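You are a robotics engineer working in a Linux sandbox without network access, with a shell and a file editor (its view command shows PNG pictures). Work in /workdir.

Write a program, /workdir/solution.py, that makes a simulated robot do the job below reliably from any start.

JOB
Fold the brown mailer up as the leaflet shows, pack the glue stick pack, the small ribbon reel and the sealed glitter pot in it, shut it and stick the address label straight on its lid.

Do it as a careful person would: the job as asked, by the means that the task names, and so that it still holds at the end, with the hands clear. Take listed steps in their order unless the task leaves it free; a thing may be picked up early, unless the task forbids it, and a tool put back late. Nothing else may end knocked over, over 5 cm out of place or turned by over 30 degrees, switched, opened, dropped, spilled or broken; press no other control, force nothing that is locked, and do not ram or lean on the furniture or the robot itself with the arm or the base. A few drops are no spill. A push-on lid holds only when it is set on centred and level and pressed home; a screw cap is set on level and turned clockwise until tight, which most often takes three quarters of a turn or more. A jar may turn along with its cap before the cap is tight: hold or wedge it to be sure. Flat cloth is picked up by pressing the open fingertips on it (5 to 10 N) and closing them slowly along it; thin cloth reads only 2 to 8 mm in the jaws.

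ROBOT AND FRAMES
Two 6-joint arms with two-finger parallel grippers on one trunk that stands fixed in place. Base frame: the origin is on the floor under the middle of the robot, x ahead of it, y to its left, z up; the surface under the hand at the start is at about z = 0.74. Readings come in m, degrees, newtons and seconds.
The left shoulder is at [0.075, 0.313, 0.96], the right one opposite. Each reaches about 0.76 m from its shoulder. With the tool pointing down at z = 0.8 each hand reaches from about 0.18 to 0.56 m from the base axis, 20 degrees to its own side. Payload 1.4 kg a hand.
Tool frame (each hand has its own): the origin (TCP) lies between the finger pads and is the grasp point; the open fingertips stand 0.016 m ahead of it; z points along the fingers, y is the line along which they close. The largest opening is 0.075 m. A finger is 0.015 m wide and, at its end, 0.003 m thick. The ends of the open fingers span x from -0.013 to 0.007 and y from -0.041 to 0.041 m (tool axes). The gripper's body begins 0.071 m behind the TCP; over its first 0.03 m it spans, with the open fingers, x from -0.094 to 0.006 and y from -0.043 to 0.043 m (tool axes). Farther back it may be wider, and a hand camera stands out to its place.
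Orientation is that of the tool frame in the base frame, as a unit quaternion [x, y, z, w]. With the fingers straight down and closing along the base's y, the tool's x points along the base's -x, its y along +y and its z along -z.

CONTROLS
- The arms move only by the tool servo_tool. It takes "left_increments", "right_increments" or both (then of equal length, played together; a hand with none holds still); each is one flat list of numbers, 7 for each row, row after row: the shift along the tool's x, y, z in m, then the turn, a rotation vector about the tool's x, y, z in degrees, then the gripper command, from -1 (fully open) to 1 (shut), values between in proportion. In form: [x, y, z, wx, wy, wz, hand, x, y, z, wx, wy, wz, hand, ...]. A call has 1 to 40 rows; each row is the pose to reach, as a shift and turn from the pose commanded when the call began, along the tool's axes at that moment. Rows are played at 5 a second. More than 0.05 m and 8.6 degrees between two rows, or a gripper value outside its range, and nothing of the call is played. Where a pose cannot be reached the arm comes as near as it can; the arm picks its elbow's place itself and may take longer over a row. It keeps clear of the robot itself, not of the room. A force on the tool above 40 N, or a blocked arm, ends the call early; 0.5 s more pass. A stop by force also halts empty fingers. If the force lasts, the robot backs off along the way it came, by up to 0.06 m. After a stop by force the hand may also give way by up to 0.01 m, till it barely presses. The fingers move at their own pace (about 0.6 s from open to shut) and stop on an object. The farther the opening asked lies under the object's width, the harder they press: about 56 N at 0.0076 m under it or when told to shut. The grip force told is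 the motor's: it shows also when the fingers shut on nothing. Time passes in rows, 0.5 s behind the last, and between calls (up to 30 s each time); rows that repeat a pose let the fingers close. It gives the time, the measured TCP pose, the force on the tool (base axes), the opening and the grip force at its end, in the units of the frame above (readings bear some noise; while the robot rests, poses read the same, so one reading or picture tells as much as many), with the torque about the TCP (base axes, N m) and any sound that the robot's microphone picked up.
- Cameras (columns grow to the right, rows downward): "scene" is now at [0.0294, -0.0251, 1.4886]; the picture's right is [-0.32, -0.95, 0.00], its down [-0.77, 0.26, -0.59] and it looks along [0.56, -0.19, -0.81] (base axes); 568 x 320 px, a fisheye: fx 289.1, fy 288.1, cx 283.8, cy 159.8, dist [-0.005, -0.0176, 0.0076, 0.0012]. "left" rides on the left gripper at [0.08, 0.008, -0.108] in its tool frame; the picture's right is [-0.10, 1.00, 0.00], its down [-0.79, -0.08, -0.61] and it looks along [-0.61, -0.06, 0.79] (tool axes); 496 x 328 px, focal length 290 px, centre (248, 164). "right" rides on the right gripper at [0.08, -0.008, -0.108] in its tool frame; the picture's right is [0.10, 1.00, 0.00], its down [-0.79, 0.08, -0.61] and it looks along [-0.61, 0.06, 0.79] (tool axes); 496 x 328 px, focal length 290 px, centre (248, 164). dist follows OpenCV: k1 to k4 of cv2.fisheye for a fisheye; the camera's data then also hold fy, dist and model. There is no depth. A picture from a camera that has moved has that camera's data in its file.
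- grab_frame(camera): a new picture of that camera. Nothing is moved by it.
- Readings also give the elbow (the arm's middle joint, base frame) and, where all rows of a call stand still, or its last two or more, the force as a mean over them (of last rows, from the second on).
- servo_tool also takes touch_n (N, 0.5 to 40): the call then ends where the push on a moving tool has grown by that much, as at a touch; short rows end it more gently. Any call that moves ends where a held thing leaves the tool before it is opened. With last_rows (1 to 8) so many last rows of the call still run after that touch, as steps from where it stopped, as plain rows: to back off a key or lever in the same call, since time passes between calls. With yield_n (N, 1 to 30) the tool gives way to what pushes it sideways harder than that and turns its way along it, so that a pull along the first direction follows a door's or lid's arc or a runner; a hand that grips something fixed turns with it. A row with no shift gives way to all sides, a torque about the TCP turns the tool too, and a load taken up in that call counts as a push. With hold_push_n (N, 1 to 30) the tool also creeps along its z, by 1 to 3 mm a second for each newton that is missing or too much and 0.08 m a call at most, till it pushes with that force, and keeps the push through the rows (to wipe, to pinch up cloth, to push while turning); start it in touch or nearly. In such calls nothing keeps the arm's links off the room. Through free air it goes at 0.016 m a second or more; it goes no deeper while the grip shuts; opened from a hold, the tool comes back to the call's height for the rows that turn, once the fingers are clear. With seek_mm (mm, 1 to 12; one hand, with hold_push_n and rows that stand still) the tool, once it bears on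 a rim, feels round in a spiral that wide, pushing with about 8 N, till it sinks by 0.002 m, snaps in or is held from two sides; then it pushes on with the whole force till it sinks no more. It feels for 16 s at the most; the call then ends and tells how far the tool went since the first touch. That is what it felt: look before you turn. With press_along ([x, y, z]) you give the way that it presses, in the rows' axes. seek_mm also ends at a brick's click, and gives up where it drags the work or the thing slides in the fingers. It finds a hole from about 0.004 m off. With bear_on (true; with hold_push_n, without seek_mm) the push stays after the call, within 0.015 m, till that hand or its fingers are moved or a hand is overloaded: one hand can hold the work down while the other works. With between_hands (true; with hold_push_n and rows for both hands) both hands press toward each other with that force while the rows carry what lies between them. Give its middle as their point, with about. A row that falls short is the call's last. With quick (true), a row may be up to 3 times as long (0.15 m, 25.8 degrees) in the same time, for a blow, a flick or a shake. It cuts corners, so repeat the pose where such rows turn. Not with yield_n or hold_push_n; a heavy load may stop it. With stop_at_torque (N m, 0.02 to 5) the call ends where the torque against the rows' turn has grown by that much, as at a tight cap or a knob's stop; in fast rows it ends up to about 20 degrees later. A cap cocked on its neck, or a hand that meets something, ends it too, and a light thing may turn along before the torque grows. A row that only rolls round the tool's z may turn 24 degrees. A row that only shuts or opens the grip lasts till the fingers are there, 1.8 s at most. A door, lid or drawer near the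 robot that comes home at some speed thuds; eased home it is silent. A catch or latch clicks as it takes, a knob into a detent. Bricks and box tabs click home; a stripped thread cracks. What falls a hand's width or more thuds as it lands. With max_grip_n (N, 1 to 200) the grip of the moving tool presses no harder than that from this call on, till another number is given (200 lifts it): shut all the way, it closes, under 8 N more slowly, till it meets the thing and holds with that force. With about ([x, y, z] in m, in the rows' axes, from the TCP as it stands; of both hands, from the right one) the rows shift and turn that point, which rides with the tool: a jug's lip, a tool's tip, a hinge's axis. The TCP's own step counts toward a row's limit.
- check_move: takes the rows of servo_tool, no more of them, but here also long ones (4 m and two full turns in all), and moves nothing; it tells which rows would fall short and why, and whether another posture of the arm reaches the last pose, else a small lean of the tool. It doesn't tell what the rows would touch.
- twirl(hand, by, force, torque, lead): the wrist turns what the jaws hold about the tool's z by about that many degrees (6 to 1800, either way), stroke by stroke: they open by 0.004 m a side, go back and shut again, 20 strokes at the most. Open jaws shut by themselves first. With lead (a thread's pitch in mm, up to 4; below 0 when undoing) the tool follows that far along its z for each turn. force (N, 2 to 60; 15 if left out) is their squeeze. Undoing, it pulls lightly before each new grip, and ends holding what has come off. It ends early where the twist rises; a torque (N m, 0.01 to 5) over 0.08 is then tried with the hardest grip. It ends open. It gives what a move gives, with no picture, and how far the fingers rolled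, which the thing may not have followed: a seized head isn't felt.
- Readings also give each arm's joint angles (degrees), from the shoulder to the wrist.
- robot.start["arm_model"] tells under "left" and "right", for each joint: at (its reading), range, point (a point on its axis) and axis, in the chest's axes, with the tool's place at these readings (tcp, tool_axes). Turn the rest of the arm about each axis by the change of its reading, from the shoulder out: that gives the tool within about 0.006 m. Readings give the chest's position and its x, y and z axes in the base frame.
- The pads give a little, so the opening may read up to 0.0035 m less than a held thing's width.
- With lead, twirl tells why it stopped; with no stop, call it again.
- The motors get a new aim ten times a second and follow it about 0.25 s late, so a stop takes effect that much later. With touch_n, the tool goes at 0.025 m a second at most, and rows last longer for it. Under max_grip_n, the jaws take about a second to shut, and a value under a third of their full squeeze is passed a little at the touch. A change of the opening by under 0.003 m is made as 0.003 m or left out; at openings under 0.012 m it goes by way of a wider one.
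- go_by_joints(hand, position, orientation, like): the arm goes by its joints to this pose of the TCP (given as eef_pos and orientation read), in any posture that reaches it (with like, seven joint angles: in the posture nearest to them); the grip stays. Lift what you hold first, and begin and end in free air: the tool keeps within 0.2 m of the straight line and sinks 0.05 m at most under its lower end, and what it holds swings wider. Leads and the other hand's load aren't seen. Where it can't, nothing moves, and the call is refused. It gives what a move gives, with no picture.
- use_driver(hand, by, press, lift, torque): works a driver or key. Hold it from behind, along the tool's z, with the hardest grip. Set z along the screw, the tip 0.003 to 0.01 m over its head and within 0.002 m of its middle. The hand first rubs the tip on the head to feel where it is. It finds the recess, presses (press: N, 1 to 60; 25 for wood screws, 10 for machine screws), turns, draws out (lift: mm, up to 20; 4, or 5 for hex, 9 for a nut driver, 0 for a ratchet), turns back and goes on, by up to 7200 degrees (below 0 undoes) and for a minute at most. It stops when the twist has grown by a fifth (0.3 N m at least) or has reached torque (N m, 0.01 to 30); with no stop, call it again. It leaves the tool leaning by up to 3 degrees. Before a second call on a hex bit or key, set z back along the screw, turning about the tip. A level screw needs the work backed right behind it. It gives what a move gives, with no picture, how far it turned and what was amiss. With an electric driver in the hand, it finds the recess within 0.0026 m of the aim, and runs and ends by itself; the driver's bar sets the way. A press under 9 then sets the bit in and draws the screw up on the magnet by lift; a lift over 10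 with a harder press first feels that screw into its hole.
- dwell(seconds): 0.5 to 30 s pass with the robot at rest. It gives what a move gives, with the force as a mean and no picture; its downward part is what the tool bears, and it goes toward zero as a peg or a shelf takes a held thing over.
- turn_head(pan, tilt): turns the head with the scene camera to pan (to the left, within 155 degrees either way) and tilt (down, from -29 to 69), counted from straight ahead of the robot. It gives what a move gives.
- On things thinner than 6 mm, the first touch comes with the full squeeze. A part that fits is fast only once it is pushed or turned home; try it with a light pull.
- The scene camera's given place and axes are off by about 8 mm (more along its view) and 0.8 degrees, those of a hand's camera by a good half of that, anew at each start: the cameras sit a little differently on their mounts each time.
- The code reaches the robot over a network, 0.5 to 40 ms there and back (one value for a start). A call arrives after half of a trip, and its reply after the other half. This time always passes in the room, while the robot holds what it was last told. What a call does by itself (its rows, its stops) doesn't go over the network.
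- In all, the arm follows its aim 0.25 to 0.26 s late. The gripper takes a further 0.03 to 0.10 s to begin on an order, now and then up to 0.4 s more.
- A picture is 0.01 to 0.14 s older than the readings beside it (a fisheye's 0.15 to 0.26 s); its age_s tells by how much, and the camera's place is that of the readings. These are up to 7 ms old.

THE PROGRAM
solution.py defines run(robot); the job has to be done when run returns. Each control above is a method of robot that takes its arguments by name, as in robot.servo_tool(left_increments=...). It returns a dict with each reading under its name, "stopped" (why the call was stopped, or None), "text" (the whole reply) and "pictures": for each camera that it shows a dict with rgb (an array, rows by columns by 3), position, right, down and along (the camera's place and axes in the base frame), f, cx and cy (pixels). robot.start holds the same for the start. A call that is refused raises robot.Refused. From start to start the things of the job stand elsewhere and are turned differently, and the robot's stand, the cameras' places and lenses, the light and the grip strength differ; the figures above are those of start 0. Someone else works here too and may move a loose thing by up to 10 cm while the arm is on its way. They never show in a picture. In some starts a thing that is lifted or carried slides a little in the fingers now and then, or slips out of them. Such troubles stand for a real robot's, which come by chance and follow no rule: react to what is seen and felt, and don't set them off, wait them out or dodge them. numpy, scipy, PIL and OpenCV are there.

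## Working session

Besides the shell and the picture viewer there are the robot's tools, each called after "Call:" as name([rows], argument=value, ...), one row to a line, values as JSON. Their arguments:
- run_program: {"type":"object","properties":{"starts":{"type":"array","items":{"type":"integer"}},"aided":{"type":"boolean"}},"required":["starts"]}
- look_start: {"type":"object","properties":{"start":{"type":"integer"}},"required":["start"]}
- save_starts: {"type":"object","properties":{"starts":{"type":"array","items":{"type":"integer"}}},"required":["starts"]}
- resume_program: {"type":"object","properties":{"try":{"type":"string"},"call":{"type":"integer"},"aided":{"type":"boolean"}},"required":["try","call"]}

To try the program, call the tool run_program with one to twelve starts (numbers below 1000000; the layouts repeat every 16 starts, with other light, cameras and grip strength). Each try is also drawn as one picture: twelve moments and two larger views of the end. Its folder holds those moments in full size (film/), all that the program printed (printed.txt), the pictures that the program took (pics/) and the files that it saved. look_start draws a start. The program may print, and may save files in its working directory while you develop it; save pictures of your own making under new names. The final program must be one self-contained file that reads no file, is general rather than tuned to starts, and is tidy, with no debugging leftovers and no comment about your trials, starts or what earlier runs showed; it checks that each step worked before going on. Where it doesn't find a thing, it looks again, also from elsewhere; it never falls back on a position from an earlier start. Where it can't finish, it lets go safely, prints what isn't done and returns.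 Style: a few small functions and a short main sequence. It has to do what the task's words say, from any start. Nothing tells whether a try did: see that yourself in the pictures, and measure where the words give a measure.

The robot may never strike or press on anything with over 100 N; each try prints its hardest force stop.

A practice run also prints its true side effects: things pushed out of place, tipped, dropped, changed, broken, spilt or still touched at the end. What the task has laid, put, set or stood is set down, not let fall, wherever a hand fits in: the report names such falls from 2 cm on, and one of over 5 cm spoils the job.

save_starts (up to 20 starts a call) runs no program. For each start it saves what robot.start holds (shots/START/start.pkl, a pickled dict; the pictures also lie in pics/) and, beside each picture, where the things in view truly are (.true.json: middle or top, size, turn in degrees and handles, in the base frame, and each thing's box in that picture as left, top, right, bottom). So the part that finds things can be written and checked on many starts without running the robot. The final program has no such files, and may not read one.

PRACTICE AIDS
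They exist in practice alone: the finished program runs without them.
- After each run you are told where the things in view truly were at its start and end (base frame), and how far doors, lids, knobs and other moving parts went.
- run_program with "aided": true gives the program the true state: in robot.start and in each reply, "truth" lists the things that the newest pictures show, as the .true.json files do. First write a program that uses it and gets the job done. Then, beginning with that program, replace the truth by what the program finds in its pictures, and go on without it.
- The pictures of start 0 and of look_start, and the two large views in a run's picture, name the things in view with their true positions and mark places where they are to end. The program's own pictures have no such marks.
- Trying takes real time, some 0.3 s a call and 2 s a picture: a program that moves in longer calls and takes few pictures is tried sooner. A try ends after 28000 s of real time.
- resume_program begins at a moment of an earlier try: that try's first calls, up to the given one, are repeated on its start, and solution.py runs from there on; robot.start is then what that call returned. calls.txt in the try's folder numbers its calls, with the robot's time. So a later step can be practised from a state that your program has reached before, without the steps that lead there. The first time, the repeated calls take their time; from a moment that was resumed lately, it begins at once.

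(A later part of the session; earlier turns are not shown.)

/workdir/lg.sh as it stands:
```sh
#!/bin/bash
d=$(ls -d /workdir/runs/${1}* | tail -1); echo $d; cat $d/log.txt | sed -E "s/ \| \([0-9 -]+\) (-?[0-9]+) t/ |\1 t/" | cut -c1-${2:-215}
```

```bash
cd /workdir; ./lg.sh 062 220 | head -30; wc -l src/*.py
```

```text
/workdir/runs/062_start9
149 arrive: r(169 -12 70) e(-1 -1 0) F(0 0 1) w10 |-93 t0 back=91 front=88 LbackE=88 LfrontE=84 RbackE=89 RfrontE=85 Rinner=12 Router=34 Rtop=31
150 roll_side: r(144 -10 70) e(-0 1 -0) F(1 2 1) w20 |-93 t0 back=91 front=88 LbackE=88 LfrontE=84 RbackE=89 RfrontE=85 Rinner=19 Router=40 Rtop=36
151 roll_side: r(119 -10 74) e(-3 1 1) F(1 -1 1) w30 |-93 t0 back=91 front=88 LbackE=88 LfrontE=84 RbackE=89 RfrontE=86 Rinner=21 Router=58 Rtop=42
152 roll_side: r(105 -10 51) e(-3 1 1) F(0 1 3) w60 |-93 t0 back=91 front=88 LbackE=88 LfrontE=84 RbackE=89 RfrontE=86 Rinner=32 Router=64 Rtop=61
153 roll_side: r(84 -12 52) e(-4 -1 -1) F(2 -0 1) w52 |-93 t0 back=91 front=87 LbackE=88 LfrontE=84 RbackE=89 RfrontE=88 Rinner=30 Router=77 Rtop=58
154 roll_side: r(72 -11 51) e(-0 -0 -2) F(5 -1 2) w48 |-93 t0 back=90 front=87 LbackE=88 LfrontE=84 RbackE=91 RfrontE=91 Rinner=26 Router=90 Rtop=53
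155 roll_side: r(70 -13 37) e(0 -2 -4) F(1 0 1) w48 |-93 t0 back=90 front=87 LbackE=88 LfrontE=84 RbackE=90 RfrontE=90 Rinner=34 Router=90 Rtop=72
156 roll_side: r(71 -15 20) e(1 -4 -6) F(0 -0 1) w42 |-93 t0 back=90 front=87 LbackE=88 LfrontE=84 RbackE=90 RfrontE=90 Rinner=36 Router=90 Rtop=98
157 roll_side: r(72 -14 7) e(2 -3 -2) F(-1 -1 1) w42 |-93 t0 back=90 front=87 LbackE=88 LfrontE=84 RbackE=89 RfrontE=89 Rinner=47 Router=88 Rtop=98
158 roll_side: r(78 -12 7) e(2 -1 -2) F(-1 -1 -1) w31 |-93 t0 back=90 front=87 LbackE=88 LfrontE=84 RbackE=89 RfrontE=89 Rinner=75 Router=88 Rtop=82
159 roll_side: r(82 -12 7) e(1 -1 -2) F(-0 0 1) w21/6N |-93 t0 back=90 front=87 LbackE=88 LfrontE=84 RbackE=90 RfrontE=89 Rinner=87 Router=90 Rtop=79
   >> stopped in row 1 (right hand): the held thing left the tool; the commanded pose is now the measured one
   !! a move ended early: stopped in row 1 (right hand): the held thing left the tool; the commanded pose is now the measured one {'right': [53]}
160 roll_side: r(87 -12 7) e(2 -1 -2) F(1 -1 0) w12/1N |-93 t0 back=90 front=87 LbackE=88 LfrontE=84 RbackE=90 RfrontE=90 Rinner=108 Router=90 Rtop=70
Traceback (most recent call last):
  File "solution.py", line 1172, in run
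    try: test(robot)
         ~~~~^^^^^^^
  File "solution.py", line 1180, in test
    roll_side(rig, hand)
    ~~~~~~~~~^^^^^^^^^^^
  File "solution.py", line 1093, in roll_side
    rig.move({hand: [w]})
    ~~~~~~~~^^^^^^^^^^^^^
  File "solution.py", line 1132, in _dbg_move
    try: _move(rig, paths, *a, **k)
         ~~~~~^^^^^^^^^^^^^^^^^^^^^
  File "solution.py", line 555, in move
    self.play({hand: rows[hand][first:first + 41] for hand in paths}, options)
```

```bash
cd /workdir; cat src/10_geometry.py src/20_arm.py src/30_mailer.py
```

```text
"""Fold the mailer, pack the three items, shut it and stick the address label on its lid.

Lengths are in metres and angles in degrees. The mailer's own axes are u (to its right), v (from the
front wall to the lid) and w (up). Its pose, its crease angles and the errors of both arms and of all
cameras are estimated together by fitting a model of the blank to the edges seen in the pictures.
"""
from collections import namedtuple

import cv2
import numpy as np
from scipy.ndimage import map_coordinates, uniform_filter1d
from scipy.spatial.transform import Rotation

TABLE = 0.74
SIDE = {'left': 1, 'right': -1}
OTHER = {'left': 'right', 'right': 'left'}
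X, Y, Z = np.eye(3)
DOWN = np.diag([-1., 1, -1])


class Trouble(Exception):
    """A step did not go as planned."""


# ---------------------------------------------------------------- geometry

def sind(a):
    return np.sin(np.radians(a))


def cosd(a):
    return np.cos(np.radians(a))


def wrap(a):
    return (a + 180) % 360 - 180


def unit(v):
    return v / (np.linalg.norm(v, axis=-1, keepdims=True) + 1e-12)


def spin(vector):
    return cv2.Rodrigues(np.radians(np.asarray(vector, float)))[0]


def spin_between(A, B):
    return Rotation.from_matrix(A.T @ B).as_rotvec(degrees=True)


def frame(z, x):
    z = unit(z)
    x = unit(x - z * (z @ x))
    return np.column_stack([x, np.cross(z, x), z])


def shifts(axes):
    """Twists (velocity of the origin, rate of turn) of unit shifts along these axes."""
    return np.hstack([axes, 0 * axes])


def turns(axes, points):
    """Twists of turns by one degree about these axes through these points."""
    return np.radians(np.hstack([np.cross(points, axes), axes]))


def camera_of(picture):
    return np.array(picture['position']), np.column_stack([picture['right'], picture['down'], picture['along']])


def project(picture, camera, points):
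    """Pixels of points in the base frame."""
    d = (points - camera[0]) @ camera[1]
    centre = [picture['cx'], picture['cy']]
    if picture.get('model') != 'fisheye':
        return d[..., :2] / np.maximum(d[..., 2:], 1e-3) * picture['f'] + centre
    r = np.hypot(d[..., :1], d[..., 1:2]) + 1e-9
    a = np.arctan2(r, d[..., 2:])
    a = a * (1 + sum(k * a ** (2 * i + 2) for i, k in enumerate(picture['dist'])))
    return d[..., :2] * a / r * [picture['f'], picture['fy']] + centre


def sample(image, pixels):
    return map_coordinates(image, [pixels[..., 1], pixels[..., 0]], order=1, cval=np.nan)


# ---------------------------------------------------------------- the arms

LIMITS = np.array([[-148, 173], [-88, 118], [2, 175], [-88, 88], [2, 178], [-118, 118]], float)
STIFFNESS = np.array([80, 80, 80, 11, 11, 11.])  # N m per radian
TIP = 0.016                                      # the fingertips stand this far ahead of the TCP


def shoulder(hand):
    return np.array([0.06, 0.3 * SIDE[hand], 0.96])


def joints(hand, tip, R):
    """Joint angles for a pose of the fingertips, and how many degrees they stay within their limits."""
    s = SIDE[hand]
    wrist = tip - R @ [0.044, 0, 0.1663 + TIP] - shoulder(hand)
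    swing = np.degrees(np.arctan2(wrist[1], wrist[0]))
    pitch, yaw, roll = Rotation.from_matrix(spin(-swing * Z) @ R @ DOWN).as_euler('YXZ', degrees=True)
    r, h = np.hypot(*wrist[:2]) - 0.02 + 0.074 * sind(pitch), wrist[2] + 0.074 * cosd(pitch)
    a, b, d = 0.264, 0.2522, np.hypot(r, h)
    bend, rise = np.degrees(np.arccos(np.clip([(d * d - a * a - b * b) / (2 * a * b), (d * d + a * a - b * b) / (2 * a * d)], -1, 1)))
    upper, elbow = np.degrees(np.arctan2(r, h)) - rise, bend + 13.76
    q = np.array([-s * swing, upper, elbow, 180 + pitch - upper - elbow, 90 + s * yaw, s * roll])
    return q, min(*(q - LIMITS[:, 0]), *(LIMITS[:, 1] - q), 1000 * (a + b - d) - 2)


def forward(hand, q):
    """The pose of the fingertips for joint angles, and each joint's axis and a point on it."""
    s = SIDE[hand]
    links = [(shoulder(hand), -s * Z, 0), ([0.02, 0, 0], Y, 0), ([0, 0, 0.264], Y, 90),
             ([0.245, 0, 0.06], Y, 90), ([0, 0, -0.074], s * X, 90), ([0, 0, 0], s * Z, 0)]
    p, R, axes, points = np.zeros(3), np.eye(3), [], []
    for (offset, axis, zero), angle in zip(links, q):
        p = p + R @ offset
        axes.append(R @ axis)
        points.append(p)
        R = R @ spin(axis * (angle - zero))
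    return p + R @ [-0.044, 0, -0.1663 - TIP], R @ DOWN, np.array(axes), np.array(points)


def as_it_is(hand, errors, tip, R):
    """The true pose for a pose that is read, and the twists of the errors: shift, tilt, joint offsets."""
    tilt, base = spin([*errors[3:5], 0]), shoulder(hand)
    tip, R, axes, points = forward(hand, joints(hand, tip, R)[0] + errors[5:11])
    moved = (np.vstack([tip, base, base, points]) - base) @ tilt.T + base + errors[:3]
    return moved[0], tilt @ R, np.vstack([shifts(np.eye(3)), turns(np.vstack([X, Y, axes @ tilt.T]), moved[1:])])


def command_for(hand, errors, tip, R, force):
    """The joint angles to command for the soft arm to be at a true pose and exert a force there."""
    tilt, base = spin([*errors[3:5], 0]), shoulder(hand)
    tip = tilt.T @ (tip - errors[:3] - base) + base
    q, margin = joints(hand, tip, tilt.T @ R)
    axes, points = forward(hand, q)[2:]
    q = q - errors[5:11] + np.degrees(np.cross(axes, tip - points) @ force / STIFFNESS)
    return q, min(margin + 5, *(q - LIMITS[:, 0]), *(LIMITS[:, 1] - q), q[2] - 16)


def arm_balls(hand, tip, R, opening):
    """Balls (x, y, z, radius) that fill the fingers, the gripper with its camera, and the arm."""
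    finger = [(-2, 2, -4, 6), (-6, 3, -14, 9), (-5, 6, -28, 11), (-20, 5, -28, 11), (-9, 10, -48, 16), (-34, 10, -48, 16),
              (-12, 14, -70, 19), (-38, 14, -70, 19), (-62, 14, -70, 19)]
    body = [(x, y, -102, 22) for x in (-12, -44, -76) for y in (-25, 25)] + [(-44, 0, -140, 36), (40, 0, -150, 20), (88, 0, -141, 26)]
    balls = np.array([(x, s * (y + 500 * opening), z, r) for s in (-1, 1) for x, y, z, r in finger] + body) / 1000
    balls[:, :3] = tip + balls[:, :3] @ R.T
    axes, points = forward(hand, joints(hand, tip, R)[0])[2:]
    motor = [(*(points[4] + SIDE[hand] * out * axes[4]), 0.036) for out in (0.045, 0.072)]
    links = np.vstack([np.linspace(a, b, 6) for a, b in zip(points[1:4], points[2:5])])
    return np.vstack([balls, motor, np.c_[links, np.full(len(links), 0.05)]])

# ---------------------------------------------------------------- the mailer

Panel = namedtuple('Panel', 'parent crease way outline')
HALF_CARD = 0.0015


def mailer_panels():
    """Each panel's parent, a point of its crease, the way it points and its outline, all as it lies flat."""
    middle = {
        'base': (None, 0, 0, [(88.5, -51.5), (88.5, 51.5)]),
        'front': ('base', -51.5, -1, [(0, -94), (8.5, -98.5), (11, -104.5), (85, -104.5), (85, -51.5)]),
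        'back': ('base', 51.5, 1, [(85, 51.5), (85, 104.5)]),
        'lid': ('back', 104.5, 1, [(77, 104.5), (77, 204)]),
        'flap': ('lid', 204, 1, [(73, 204), (73, 233), (70, 241), (64, 248), (54, 252)])}
    ear = [(85, 53), (131, 53), (131, 86.5), (106, 101), (85, 101.5)]
    sides = {
        'front ear': ('front', 85, [(u, -v) for u, v in ear[::-1]]),
        'back ear': ('back', 85, ear),
        'outer': ('base', 88.5, [(88.5, -52), (141.5, -52), (141.5, 52), (88.5, 52)]),
        'top': ('outer', 141.5, [(141.5, -48.3), (148, -48.3), (148, 48.3), (141.5, 48.3)]),
        'inner': ('top', 148, [(148, -48.3), (197, -45.7), (197, 45.7), (148, 48.3)]),
        'wing': ('lid', 77, [(77, 106.5), (88, 109), (100, 118), (112, 133), (121.5, 150), (121.5, 181), (77, 201)])}
    panels = {name: (parent, (0, v), (0, way), half + [(-a, b) for a, b in half[::-1] if a])
              for name, (parent, v, way, half) in middle.items()}
    for hand, s in SIDE.items():
        for name, (parent, u, outline) in sides.items():
            panels[f'{hand} {name}'] = (f'{hand} {parent}' if parent in sides else parent, (-s * u, 0), (-s, 0),
                                        [(-s * a, b) for a, b in outline[::-s]])
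    return {name: Panel(parent, np.r_[crease, 1.5] / 1000, np.r_[way, 0.], np.array([(u, v, 1.5) for u, v in outline]) / 1000)
            for name, (parent, crease, way, outline) in panels.items()}


PANELS = mailer_panels()
NAMES = list(PANELS)
CREASES = NAMES[1:]


def carries(crease, name):
    return name is not None and (name == crease or carries(crease, PANELS[name].parent))


def panel_map():
    """Which panel covers each square millimetre of the flat blank; -1 for none."""
    cells = np.full((600, 600), -1, np.int16)
    for k, panel in enumerate(PANELS.values()):
        cv2.fillPoly(cells, [np.int32(np.round(panel.outline[:, :2] * 1000 + 300))], k)
    return cells


def panel_at(flat):
    cell = np.int32(np.clip(np.round(flat[..., :2] * 1000 + 300), 0, 599))
    return PANEL_MAP[cell[..., 1], cell[..., 0]]


def rim_points(spacing=0.007):
    """Points along all panel outlines: the panel, the place, the outward direction and whether the card is cut there."""
    found = []
    for k, panel in enumerate(PANELS.values()):
        for a, b in zip(panel.outline, np.roll(panel.outline, -1, 0)):
            count = int(np.linalg.norm(b - a) / spacing) + 1
            for t in (np.arange(count) + 0.5) / count:
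                point, out = a + t * (b - a), np.cross(unit(b - a), Z)
                beyond = panel_at(point + 0.002 * out)
                found.append((k, point, out, beyond < 0 or NAMES[beyond] != panel.parent and PANELS[NAMES[beyond]].parent != NAMES[k]))
    return [np.array(column) for column in zip(*found)]


PANEL_MAP = panel_map()
RIM_PANEL, RIM_POINT, RIM_OUT, RIM_CUT = rim_points()
RIM_CARRIED = np.array([[carries(crease, name) for crease in CREASES] for name in NAMES])[RIM_PANEL]


def fold(pose, angles):
    """Each panel's turn and shift from flat to base coordinates, and the twists of x, y, yaw and all creases."""
    placed = {'base': (spin(pose[2] * Z), np.array([*pose[:2], TABLE]))}
    axes, points = [Z], [placed['base'][1]]
    for name, angle in zip(CREASES, angles):
        panel = PANELS[name]
        R, t = placed[panel.parent]
        axis = np.array([panel.way[1], -panel.way[0], 0])
        bent = R @ spin(axis * angle)
        axes.append(R @ axis)
        points.append(t + R @ panel.crease)
        placed[name] = bent, points[-1] - bent @ panel.crease
    R, t = map(np.array, zip(*placed.values()))
    return R, t, np.vstack([shifts(np.array([X, Y])), turns(np.array(axes), np.array(points))])


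def first_hit(R, t, eye, points):
    """The panel that the ray from the eye through each point meets first; -1 for none."""
    start = np.einsum('kji,kj->ki', R, eye - t)[:, None]
    rays = (points - eye) @ R
    reach = (HALF_CARD * (1 + np.sign(start[..., 2] - HALF_CARD)) - start[..., 2]) / (rays[..., 2] + 1e-12)
    met = (panel_at(start + reach[..., None] * rays) == np.arange(len(R))[:, None]) & (reach > 0)
    return np.where(met.any(0), np.where(met, reach, np.inf).argmin(0), -1)
```

```bash
cd /workdir; cat src/50_rig.py src/75_sides.py dev/debug.py dev/r20.py
```

```text
# ---------------------------------------------------------------- moving and looking

OPEN = 0.075
FRICTION = np.array([.2, .25, .25, .2, .3, .2])  # degrees by which each joint trails its command
FLEX = 0.00025                                   # metres per newton by which the links bend, unseen by the readings
Way = namedtuple('Way', 'tip R opening force step', defaults=(0., np.zeros(3), 0.04))


def raised(way, height):
    return Way(way.tip + height * Z, way.R, way.opening)


def backed(way, distance):
    return Way(way.tip - distance * way.R[:, 2], way.R, way.opening)


def touching(point, R, toward=-Z, force=0 * Z, step=0.015):
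    """The way that puts the shut fingers' foremost corner, toward a direction, on this point."""
    x, y, _ = np.tanh(R.T @ toward / 0.1)
    return Way(point - R @ [0.0075 * x - 0.0025, 0.003 * y, 0], R, 0., force, step)


def leg(hand, start, end, count):
    """Poses from one set of joint angles to another, with the fingertips on a straight line if that is in reach."""
    poses = [forward(hand, q)[:2] for q in np.linspace(start, end, count + 1)]
    straight = [(tip, R) for tip, (_, R) in zip(np.linspace(poses[0][0], poses[-1][0], count + 1), poses)]
    return straight if all(joints(hand, *pose)[1] > 1 for pose in straight[1:-1]) else poses


def too_far(poses, step):
    return any(np.linalg.norm(b[0] - a[0]) > step or np.linalg.norm(spin_between(a[1], b[1])) > 8 for a, b in zip(poses, poses[1:]))


class Rig:
    """The robot, moved in true coordinates, and what its pictures have told."""

    def __init__(self, robot):
        self.robot, self.reply, self.known = robot, robot.start, Estimate()
        self.lag = {hand: np.zeros(6) for hand in SIDE}
        self.aim = {hand: joints(hand, *self.read(hand))[0] for hand in SIDE}

    def read(self, hand):
        R = Rotation.from_quat(self.reply[f'{hand}_orientation']).as_matrix()
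        return np.array(self.reply[f'{hand}_eef_pos']) + TIP * R[:, 2], R

    def pose(self, hand):
        return as_it_is(hand, self.known.state[ARM[hand]], *self.read(hand))[:2]

    def width(self, hand):
        return self.reply[f'{hand}_grip_width']

    def command(self, hand, way):
        return command_for(hand, self.known.state[ARM[hand]], way.tip + FLEX * way.force, way.R, way.force)

    def reaches(self, hand, ways, margin=3):
        return all(self.command(hand, way)[1] > margin for way in ways)

    def settle(self, *hands):
        """Take the commanded pose from the readings, of hands that rest in free air."""
        for hand in hands:
            self.aim[hand] = joints(hand, *self.read(hand))[0] + self.lag[hand]

    def move(self, paths, **options):
        """Take one hand or both through equally many ways."""
        if not all(self.reaches(hand, ways, 0) for hand, ways in paths.items()):
            raise Trouble('a pose is out of reach')
        rows = {hand: [(*forward(hand, self.aim[hand])[:2], None)] for hand in paths}
        for ways in zip(*paths.values()):
            legs = {}
            for hand, way in zip(paths, ways):
                q = self.command(hand, way)[0]
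                self.lag[hand] = np.clip(q - self.aim[hand] + 2 * self.lag[hand], -FRICTION, FRICTION)
                legs[hand], self.aim[hand] = (self.aim[hand], q + self.lag[hand]), q + self.lag[hand]
            count = 1
            while any(too_far(leg(hand, *legs[hand], count), way.step) for hand, way in zip(paths, ways)):
                count += 1
            for hand, way in zip(paths, ways):
                rows[hand] += [(*pose, way.opening) for pose in leg(hand, *legs[hand], count)[1:]]
        for first in range(0, max(map(len, rows.values())) - 1, 40):
            self.play({hand: rows[hand][first:first + 41] for hand in paths}, options)

    def play(self, rows, options):
        increments = {}
        for hand, ((tip0, R0, _), *rest) in rows.items():
            increments[f'{hand}_increments'] = [
                float(value) for tip, R, opening in rest for value in
                (*(R0.T @ (tip - TIP * R[:, 2] - tip0) + TIP * Z), *spin_between(R0, R), 1 - 2 * opening / OPEN)]
        try:
            self.reply = self.robot.servo_tool(**increments, **options)
        except self.robot.Refused as refusal:
            self.settle(*rows)
            raise Trouble(f'a move was refused: {refusal}')
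        if self.reply['stopped'] or 'out of reach' in self.reply['text']:
            self.lag = {hand: np.zeros(6) for hand in SIDE}
            self.settle(*SIDE)
            raise Trouble(f"a move ended early: {self.reply['stopped'] or 'out of reach'}")

    def arrive(self, paths):
        """A move that ends in free air."""
        self.move(paths)
        self.settle(*paths)

    def grip(self, hand, opening, **options):
        """Open or shut the jaws where they are. Tells how far they stay apart."""
        pose = forward(hand, self.aim[hand])[:2]
        self.play({hand: [(*pose, opening)] * 2}, options)
        return self.width(hand)

    def wait(self, seconds):
        self.reply = self.robot.dwell(seconds=seconds)

    def view(self, camera):
        self.reply = {**self.reply, **self.robot.grab_frame(camera=camera)}
        return make_view(camera, self.reply['pictures'][camera], {hand: self.read(hand) for hand in SIDE},
                         {hand: self.width(hand) for hand in SIDE})

    def look(self, camera):
        return self.known.take_in(self.view(camera))

    def mailer(self, hand='right'):
        return Place(self.known.pose, -SIDE[hand])


class Place:
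    """The mailer's axes on the table; with u mirrored, the left hand can do as the right one does."""

    def __init__(self, pose, mirror=1):
        self.origin, self.axes = np.array([*pose[:2], TABLE]), spin(pose[2] * Z) * [mirror, 1, 1]
        self.u, self.v = self.axes.T[:2]

    def at(self, u, v, w=0.):
        return self.origin + self.axes @ [u, v, w]

    def tool(self, lean_u, lean_v, camera):
        """A tool that leans toward +u and +v, with its camera toward a bearing counted from u."""
        return frame(-self.axes @ np.r_[np.tan(np.radians([lean_u, lean_v])), 1], self.axes @ [cosd(camera), sind(camera), 0])


def between(x, xs, rows):
    """Rows of numbers, given at the places xs, interpolated at x."""
    return np.array([np.interp(x, xs, column) for column in np.transpose(rows)])


def from_shoulder(hand, point, lean, sideways=0, roll=0):
    """A tool at this point that leans toward its shoulder and sideways; at no roll its camera is on the shoulder's side."""
    back = shoulder(hand) - point
    return Place([0, 0, np.degrees(np.arctan2(back[1], back[0]))]).tool(lean, sideways * SIDE[hand], roll * SIDE[hand])


def come_down(rig, ways, height=0.09):
    """Bring hands to just above these ways."""
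    rig.arrive({hand: [raised(way, height), raised(way, 0.012)] for hand, way in ways.items()})


def press(rig, hand, way, newtons):
    rig.move({hand: [way._replace(step=0.004), way._replace(force=-newtons * Z, step=0.012)]})


def let_go(rig, ways, height=0.09):
    rig.arrive({hand: [way._replace(force=0 * Z, step=0.02), raised(way, height)] for hand, way in ways.items()})


def park(rig, *hands, wide=False):
    """Lift these hands and take them to their own sides."""
    paths = {}
    for hand in hands:
        tip, R = rig.pose(hand)
        spot = np.array([0.22, 0.52 * SIDE[hand], 0.95] if wide else [0.25, 0.3 * SIDE[hand], 0.93])
        lifted = Way(tip + max(0, 0.87 - tip[2]) * Z, R, min(OPEN, rig.width(hand)))
        parked = Way(spot, from_shoulder(hand, spot, 0, 0, 45 if wide else 0), lifted.opening)
        paths[hand] = [lifted if rig.reaches(hand, [lifted]) else parked, parked]
    rig.arrive(paths)


def find_mailer(rig, yaws):
    """Search the table for the mailer, turned to one of these yaws."""
    for pan, tilt in (0, 62), (-12, 58), (12, 58):
        rig.reply = rig.robot.turn_head(pan=pan, tilt=tilt)
        rig.wait(0.5)
        view = rig.view('scene')
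        for _ in range(2):
            rig.known.reset(POSE, search_pose(rig.known.state, view, yaws)[POSE], (0.008, 0.008, 3))
        if rig.known.take_in(view):
            return view
    raise Trouble('the mailer is not to be seen')


def locate(rig, spread=(0.006, 0.006, 3)):
    """Fit the mailer anew in the scene camera's picture; search for it if it has been moved."""
    rig.known.doubt(POSE, spread)
    if not rig.look('scene'):
        park(rig, *SIDE)
        find_mailer(rig, rig.known.pose[2] + np.arange(-60, 61, 5))
    return rig.mailer()


def viewing_way(rig, hand, target, lean, sideways, roll):
    """A way from which the hand's camera sees the target, drawn toward the shoulder till it is in reach."""
    for nearer in np.arange(0, 0.3, 0.02):
        point = target + nearer * unit((shoulder(hand) - target) * [1, 1, 0])
        R = from_shoulder(hand, point, lean, sideways, roll)
        ray = R @ unit(np.array([-0.35, 0, 1]))
        way = Way(point + 0.1 * Z - 0.06 * ray * [1, 1, 0] / max(0.5, -ray[2]), R, OPEN)
        if rig.reaches(hand, [way], 8):
            return way
    raise Trouble('the mailer is out of reach')


def calibrate(rig, hand):
    """Learn the arm's errors from pictures of the flat blank in several postures."""
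    views = []
    for posture in (10, 0, 0), (30, 0, 95), (20, 30, 60), (20, -25, -60), (35, 0, -95):
        rig.arrive({hand: [viewing_way(rig, hand, rig.mailer().at(0, 0.04), *posture)]})
        views.append(rig.view(hand))
        if not rig.known.take_in(views[-1]):
            park(rig, hand)
            locate(rig)
    rig.known.take_in_fingertips(views)
    park(rig, hand)


# ---------------------------------------------------------------- rolling the side walls

def side_way(mailer, finger, outer, rolled, radius, lean, opening, newtons=0., inward=0., off=1.5, v=-24, forward=5):
    """The way that puts the outer (1) or the inner (-1) fingertip on the face of an inner wall; lengths in mm."""
    along = lambda angle: cosd(angle) * mailer.u + sind(angle) * Z
    normal, across = along(outer + rolled + 90), along(-lean)
    point = 53 * along(outer) + 6.5 * along(outer + rolled / 2) + radius * along(outer + rolled) - off * normal - finger * opening / 2 * across
    return Way(mailer.at(0.0885, v / 1000, HALF_CARD) + point / 1000, mailer.tool(lean, -forward, 270), opening / 1000,
               newtons * normal - inward * mailer.u, 0.01)


def jaws(mailer, inner, outer, push=(0, 0), v=-11, forward=29):
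    """The way that puts the two fingertips at these places (u, w, in mm) and pushes with this force (u, w)."""
    (u, w), (du, dw) = np.add(inner, outer) / 2000, np.subtract(outer, inner)
    return Way(mailer.at(u, v / 1000, w), mailer.tool(np.degrees(np.arctan2(-dw, du)), -forward, 270), np.hypot(du, dw) / 1000,
               push[0] * mailer.u + push[1] * Z, 0.01)


def fork_way(mailer, outer, top, depth, opening, newtons=0., v=-33):
    """The way in which the jaws take the inner wall, with their tips this far from the outer wall's upper crease."""
    along = lambda angle: cosd(angle) * mailer.u + sind(angle) * Z
    point = 53 * along(outer) + depth * along(outer + top)
    return Way(mailer.at(0.0885, v / 1000, HALF_CARD) + point / 1000, mailer.tool(90 - outer - top, -5, 270), opening / 1000, newtons * along(outer + 90), 0.01)


def raise_side(rig, hand):
    mailer = rig.mailer(hand)
    hinge, R = Hinge(rig, f'{hand} top', -0.026), mailer.tool(7, -5, 270)
    beside = lambda *args, **options: edge_way(hinge, R, 0.06, 0.068, *args, **options)
    come_down(rig, {hand: beside(0)})
    floor = lift_edge(rig, hand, hinge, R, 0.06, 0.0555, 11, 50)
    rig.move({hand: [beside(40), beside(15), beside(0, floor + 0.001, step=0.005)]})
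    way = lambda *args, **options: side_way(mailer, 1, *args, **options)
    rig.move({hand: [way(0, 15, 44.5, 7, 60, 1.5, off=12), way(0, 30, 39, 17, 50, 2, off=11), way(5, 40, 34, 26, 35, 2, off=6.5), way(14, 44, 31, 32, 22, 1.5)]})
    rig.move({hand: [way(14, 44, 31, 32, opening, 1.5) for opening in (18, 14, 10, 5, 0, 0, 0)]})
    if rig.width(hand) < 0.001:
        raise Trouble('the side wall was missed')
    rig.move({hand: [way(45, 32, 31, 13, 0, 1.5), way(78, 12, 31, 0, 0, 1.5, v=-30)]})


def crease_top(rig, hand):
    mailer = rig.mailer(hand)
    way = lambda *args, **options: fork_way(mailer, *args, **options)
    rig.move({hand: [side_way(mailer, 1, 42, 8, 31, 40, 0, v=-32)]})
    rig.grip(hand, 0.03)
    rig.move({hand: [way(42, 4, 20, 30), way(42, 2, 1, 30)]})
    rig.grip(hand, 0)
    for outer, top, n in (34, 20, -1.5), (24, 45, -2.5), (14, 78, -2.5):
        rig.move({hand: [way(outer, top, 1.5, 0, n)]})
    rig.move({hand: [way(40, 42, 1.5, 0)]})
    rig.grip(hand, 0.025)
    rig.arrive({hand: [way(40, 42, 70, 25)]})


def roll_side(rig, hand):
    mailer = rig.mailer(hand)
    way = lambda *args: jaws(mailer, *args)
    first = way((165, 72), (174, 68))
    rig.arrive({hand: [raised(first, 0.045), first]})
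    for w in [way((135, 74), (153, 66)), way((108, 80), (135, 66), (-1, -0.5)), way((84, 68), (132, 32), (-1, -2)), way((68, 70), (107, 36), (-2, -2)), way((54, 68), (91, 38), (-3, -2)),
              way((49, 52), (91, 30), (-1, -4)), way((49, 30), (91, 22), (0, -3.5)), way((49, 9), (91, 9), (0, -2)), way((60, 9), (91, 9)), way((70, 9), (91, 9)), way((78, 9), (91, 9))]:
        rig.move({hand: [w]})
    mark(rig, 'rolled')
    w = way((80, 9), (90, 9))
    rig.move({hand: [w]})
    rig.grip(hand, 0)
    mark(rig, 'pinched')
    rig.grip(hand, 0.025)
    rig.arrive({hand: [backed(w._replace(opening=0.03), 0.07)]})


# ================================================================ DEBUG (not part of the final program)
import pickle, time, traceback, os, glob, builtins
np.set_printoptions(precision=1, suppress=True, linewidth=200)
_log = open('log.txt', 'w', buffering=1)
def log(*a, **k): builtins.print(*a, file=_log, **k)
def fmt(v): return '(' + ' '.join(f'{x:.0f}' for x in v) + ')'
def short(n): return n.replace('brown mailer ', '').replace(' wall', '').replace('lid wing', 'wing').replace('tuck ', '')
def tiny(n): return n.replace('right ', 'R').replace('left ', 'L').replace(' ear', 'E')
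class Proxy:
    def __init__(s, robot): s.r = robot; s.start = robot.start; s.Refused = robot.Refused; s.calls = 0; s.T = {}; s.seen = []; s.note(robot.start); s.t0 = time.time(); s.time = 0
    def note(s, r):
        if r.get('truth'): s.seen = [short(t['name']) for t in r['truth']]
        for t in r.get('truth') or []: s.T[short(t['name'])] = t
        s.time = r.get('time_s', 0)
    def __getattr__(s, name):
        def call(**kw):
            s.calls += 1; r = getattr(s.r, name)(**kw); s.note(r)
            extra = [l for l in r.get('text', '').split('\n') if l and not l.startswith(('left_', 'right_', 'time_s', 'chest', 'head', 'left joints', 'right joints', 'stops so far'))]
            if extra and name != 'grab_frame': log('   >>', ' | '.join(extra)[:300])
            return r
        return call
    def angles(s):
        m = s.T.get('brown mailer')
        if not m: return ''
        return f"{fmt(1000 * np.array(m['centre']))} {m['yaw']:.0f} t{m['tilt']} " + ' '.join(f"{tiny(n)}={s.T[n]['now']:.0f}" for n in sorted(s.seen) if 'now' in s.T[n] and abs(s.T[n]['now']) > 1.5)
_move, _view, _take, _wait = Rig.move, Rig.view, Estimate.take_in, Rig.wait
_shots = []
def _dbg_move(rig, paths, *a, **k):
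    who = [f.name for f in traceback.extract_stack()[:-1] if not f.name.startswith(('_', '<'))][-1]
    try: _move(rig, paths, *a, **k)
    except Trouble as t:
        log('   !!', t, {h: [round(rig.command(h, w)[1]) for w in ws] for h, ws in paths.items()}); raise
    finally:
        m = rig.mailer(); o = f'{rig.robot.calls} {who}:'
        for h, ws in paths.items():
            tip = rig.pose(h)[0]
            o += f" {h[0]}{fmt(m.axes.T @ (tip - m.origin) * 1000)} e{fmt(m.axes.T @ (tip - ws[-1].tip) * 1000)} F{fmt(m.axes.T @ rig.reply[h + '_contact_force'])} w{rig.width(h) * 1000:.0f}" + (f"/{rig.reply[h + '_finger_force']:.0f}N" if rig.reply[h + '_finger_force'] > 1 and rig.width(h) > 0.0008 else '')
        if who != 'park': log(o, '|', rig.robot.angles())
_grip = Rig.grip
def _dbg_grip(rig, hand, opening, **k):
    w = _grip(rig, hand, opening, **k); m = rig.mailer()
    log(f"{rig.robot.calls} grip {hand[0]}{fmt(m.axes.T @ (rig.pose(hand)[0] - m.origin) * 1000)} F{fmt(m.axes.T @ rig.reply[hand + '_contact_force'])} w{w * 1000:.1f}/{rig.reply[hand + '_finger_force']:.0f}N |", rig.robot.angles()); return w
Rig.grip = _dbg_grip
def _dbg_wait(rig, s):
    _wait(rig, s)
    if s > 0.6: log(rig.robot.calls, 'wait', s, '|', rig.robot.angles())
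def _dbg_view(rig, camera):
    v = _view(rig, camera); global _rig; _rig = rig
    pickle.dump(dict(name=camera, picture=v.picture, poses=v.poses, openings=v.openings, state=rig.known.state.copy(), covariance=rig.known.covariance.copy(), truth=dict(rig.robot.T), seen=rig.robot.seen), open(f'view{rig.robot.calls:04d}.pkl', 'wb'))
    return v
def _dbg_take(known, view):
    before = known.state.copy(); ok = _take(known, view); f = support(known.state, view); o = ''
    if view.name in SIDE:
        rel = lambda st: Place(st[POSE]).axes.T @ (as_it_is(view.name, st[ARM[view.name]], *view.poses[view.name])[0] - Place(st[POSE]).origin) * 1000
        o = f'dtip{fmt(rel(known.state) - rel(before))}'
    log(f'{_rig.robot.calls}   look {view.name} {"ok" if ok else "FAIL"} n{len(f)} {f.mean() if len(f) else 0:.2f} {o} {fmt(known.pose * [1000, 1000, 1])}', ' '.join(f'{tiny(c)}={known.angle(c):.0f}~{known.spread(c):.0f}' for c in CREASES if abs(known.angle(c)) > 2.5), '|', _rig.robot.angles())
    return ok
Rig.move, Rig.view, Estimate.take_in, Rig.wait = _dbg_move, _dbg_view, _dbg_take, _dbg_wait
def mark(rig, name):
    pickle.dump(dict(calls=rig.robot.calls, T=rig.robot.T, state=rig.known.state, covariance=rig.known.covariance, rig={k: v for k, v in vars(rig).items() if k not in ('robot', 'reply', 'known', 'room')}, room=vars(rig.room) if getattr(rig, 'room', None) else None), open(f'mark_{name}.pkl', 'wb'))
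    log(f'== {name}: call {rig.robot.calls}, t={rig.robot.time:.0f} s, real {time.time() - rig.robot.t0:.0f} s')
def begin(robot, run=None, name=None):
    rig = Rig(Proxy(robot))
    if run:
        d = pickle.load(open(glob.glob(f'/workdir/runs/{run}*/mark_{name}.pkl')[0], 'rb'))
        if d.get('room'): rig.room = Room.__new__(Room); vars(rig.room).update(d['room'])
        vars(rig).update(d['rig']); rig.known.state, rig.known.covariance, rig.robot.calls = d['state'], d['covariance'], d['calls']; rig.robot.T = {**d['T'], **rig.robot.T}
    return rig
def run(robot):
    try: test(robot)
    except Exception: log(traceback.format_exc()[-900:])
def cheat(rig):
    for c in CREASES:
        t = rig.robot.T.get(c) or rig.robot.T.get(c.replace(' top', ' top'))
        if t and 'now' in t: rig.known.expect(c, t['now'], 1.5)
def test(robot):
    rig = begin(robot, '061', 'square'); hand = 'right'
    roll_side(rig, hand)
    mark(rig, 'side')
```

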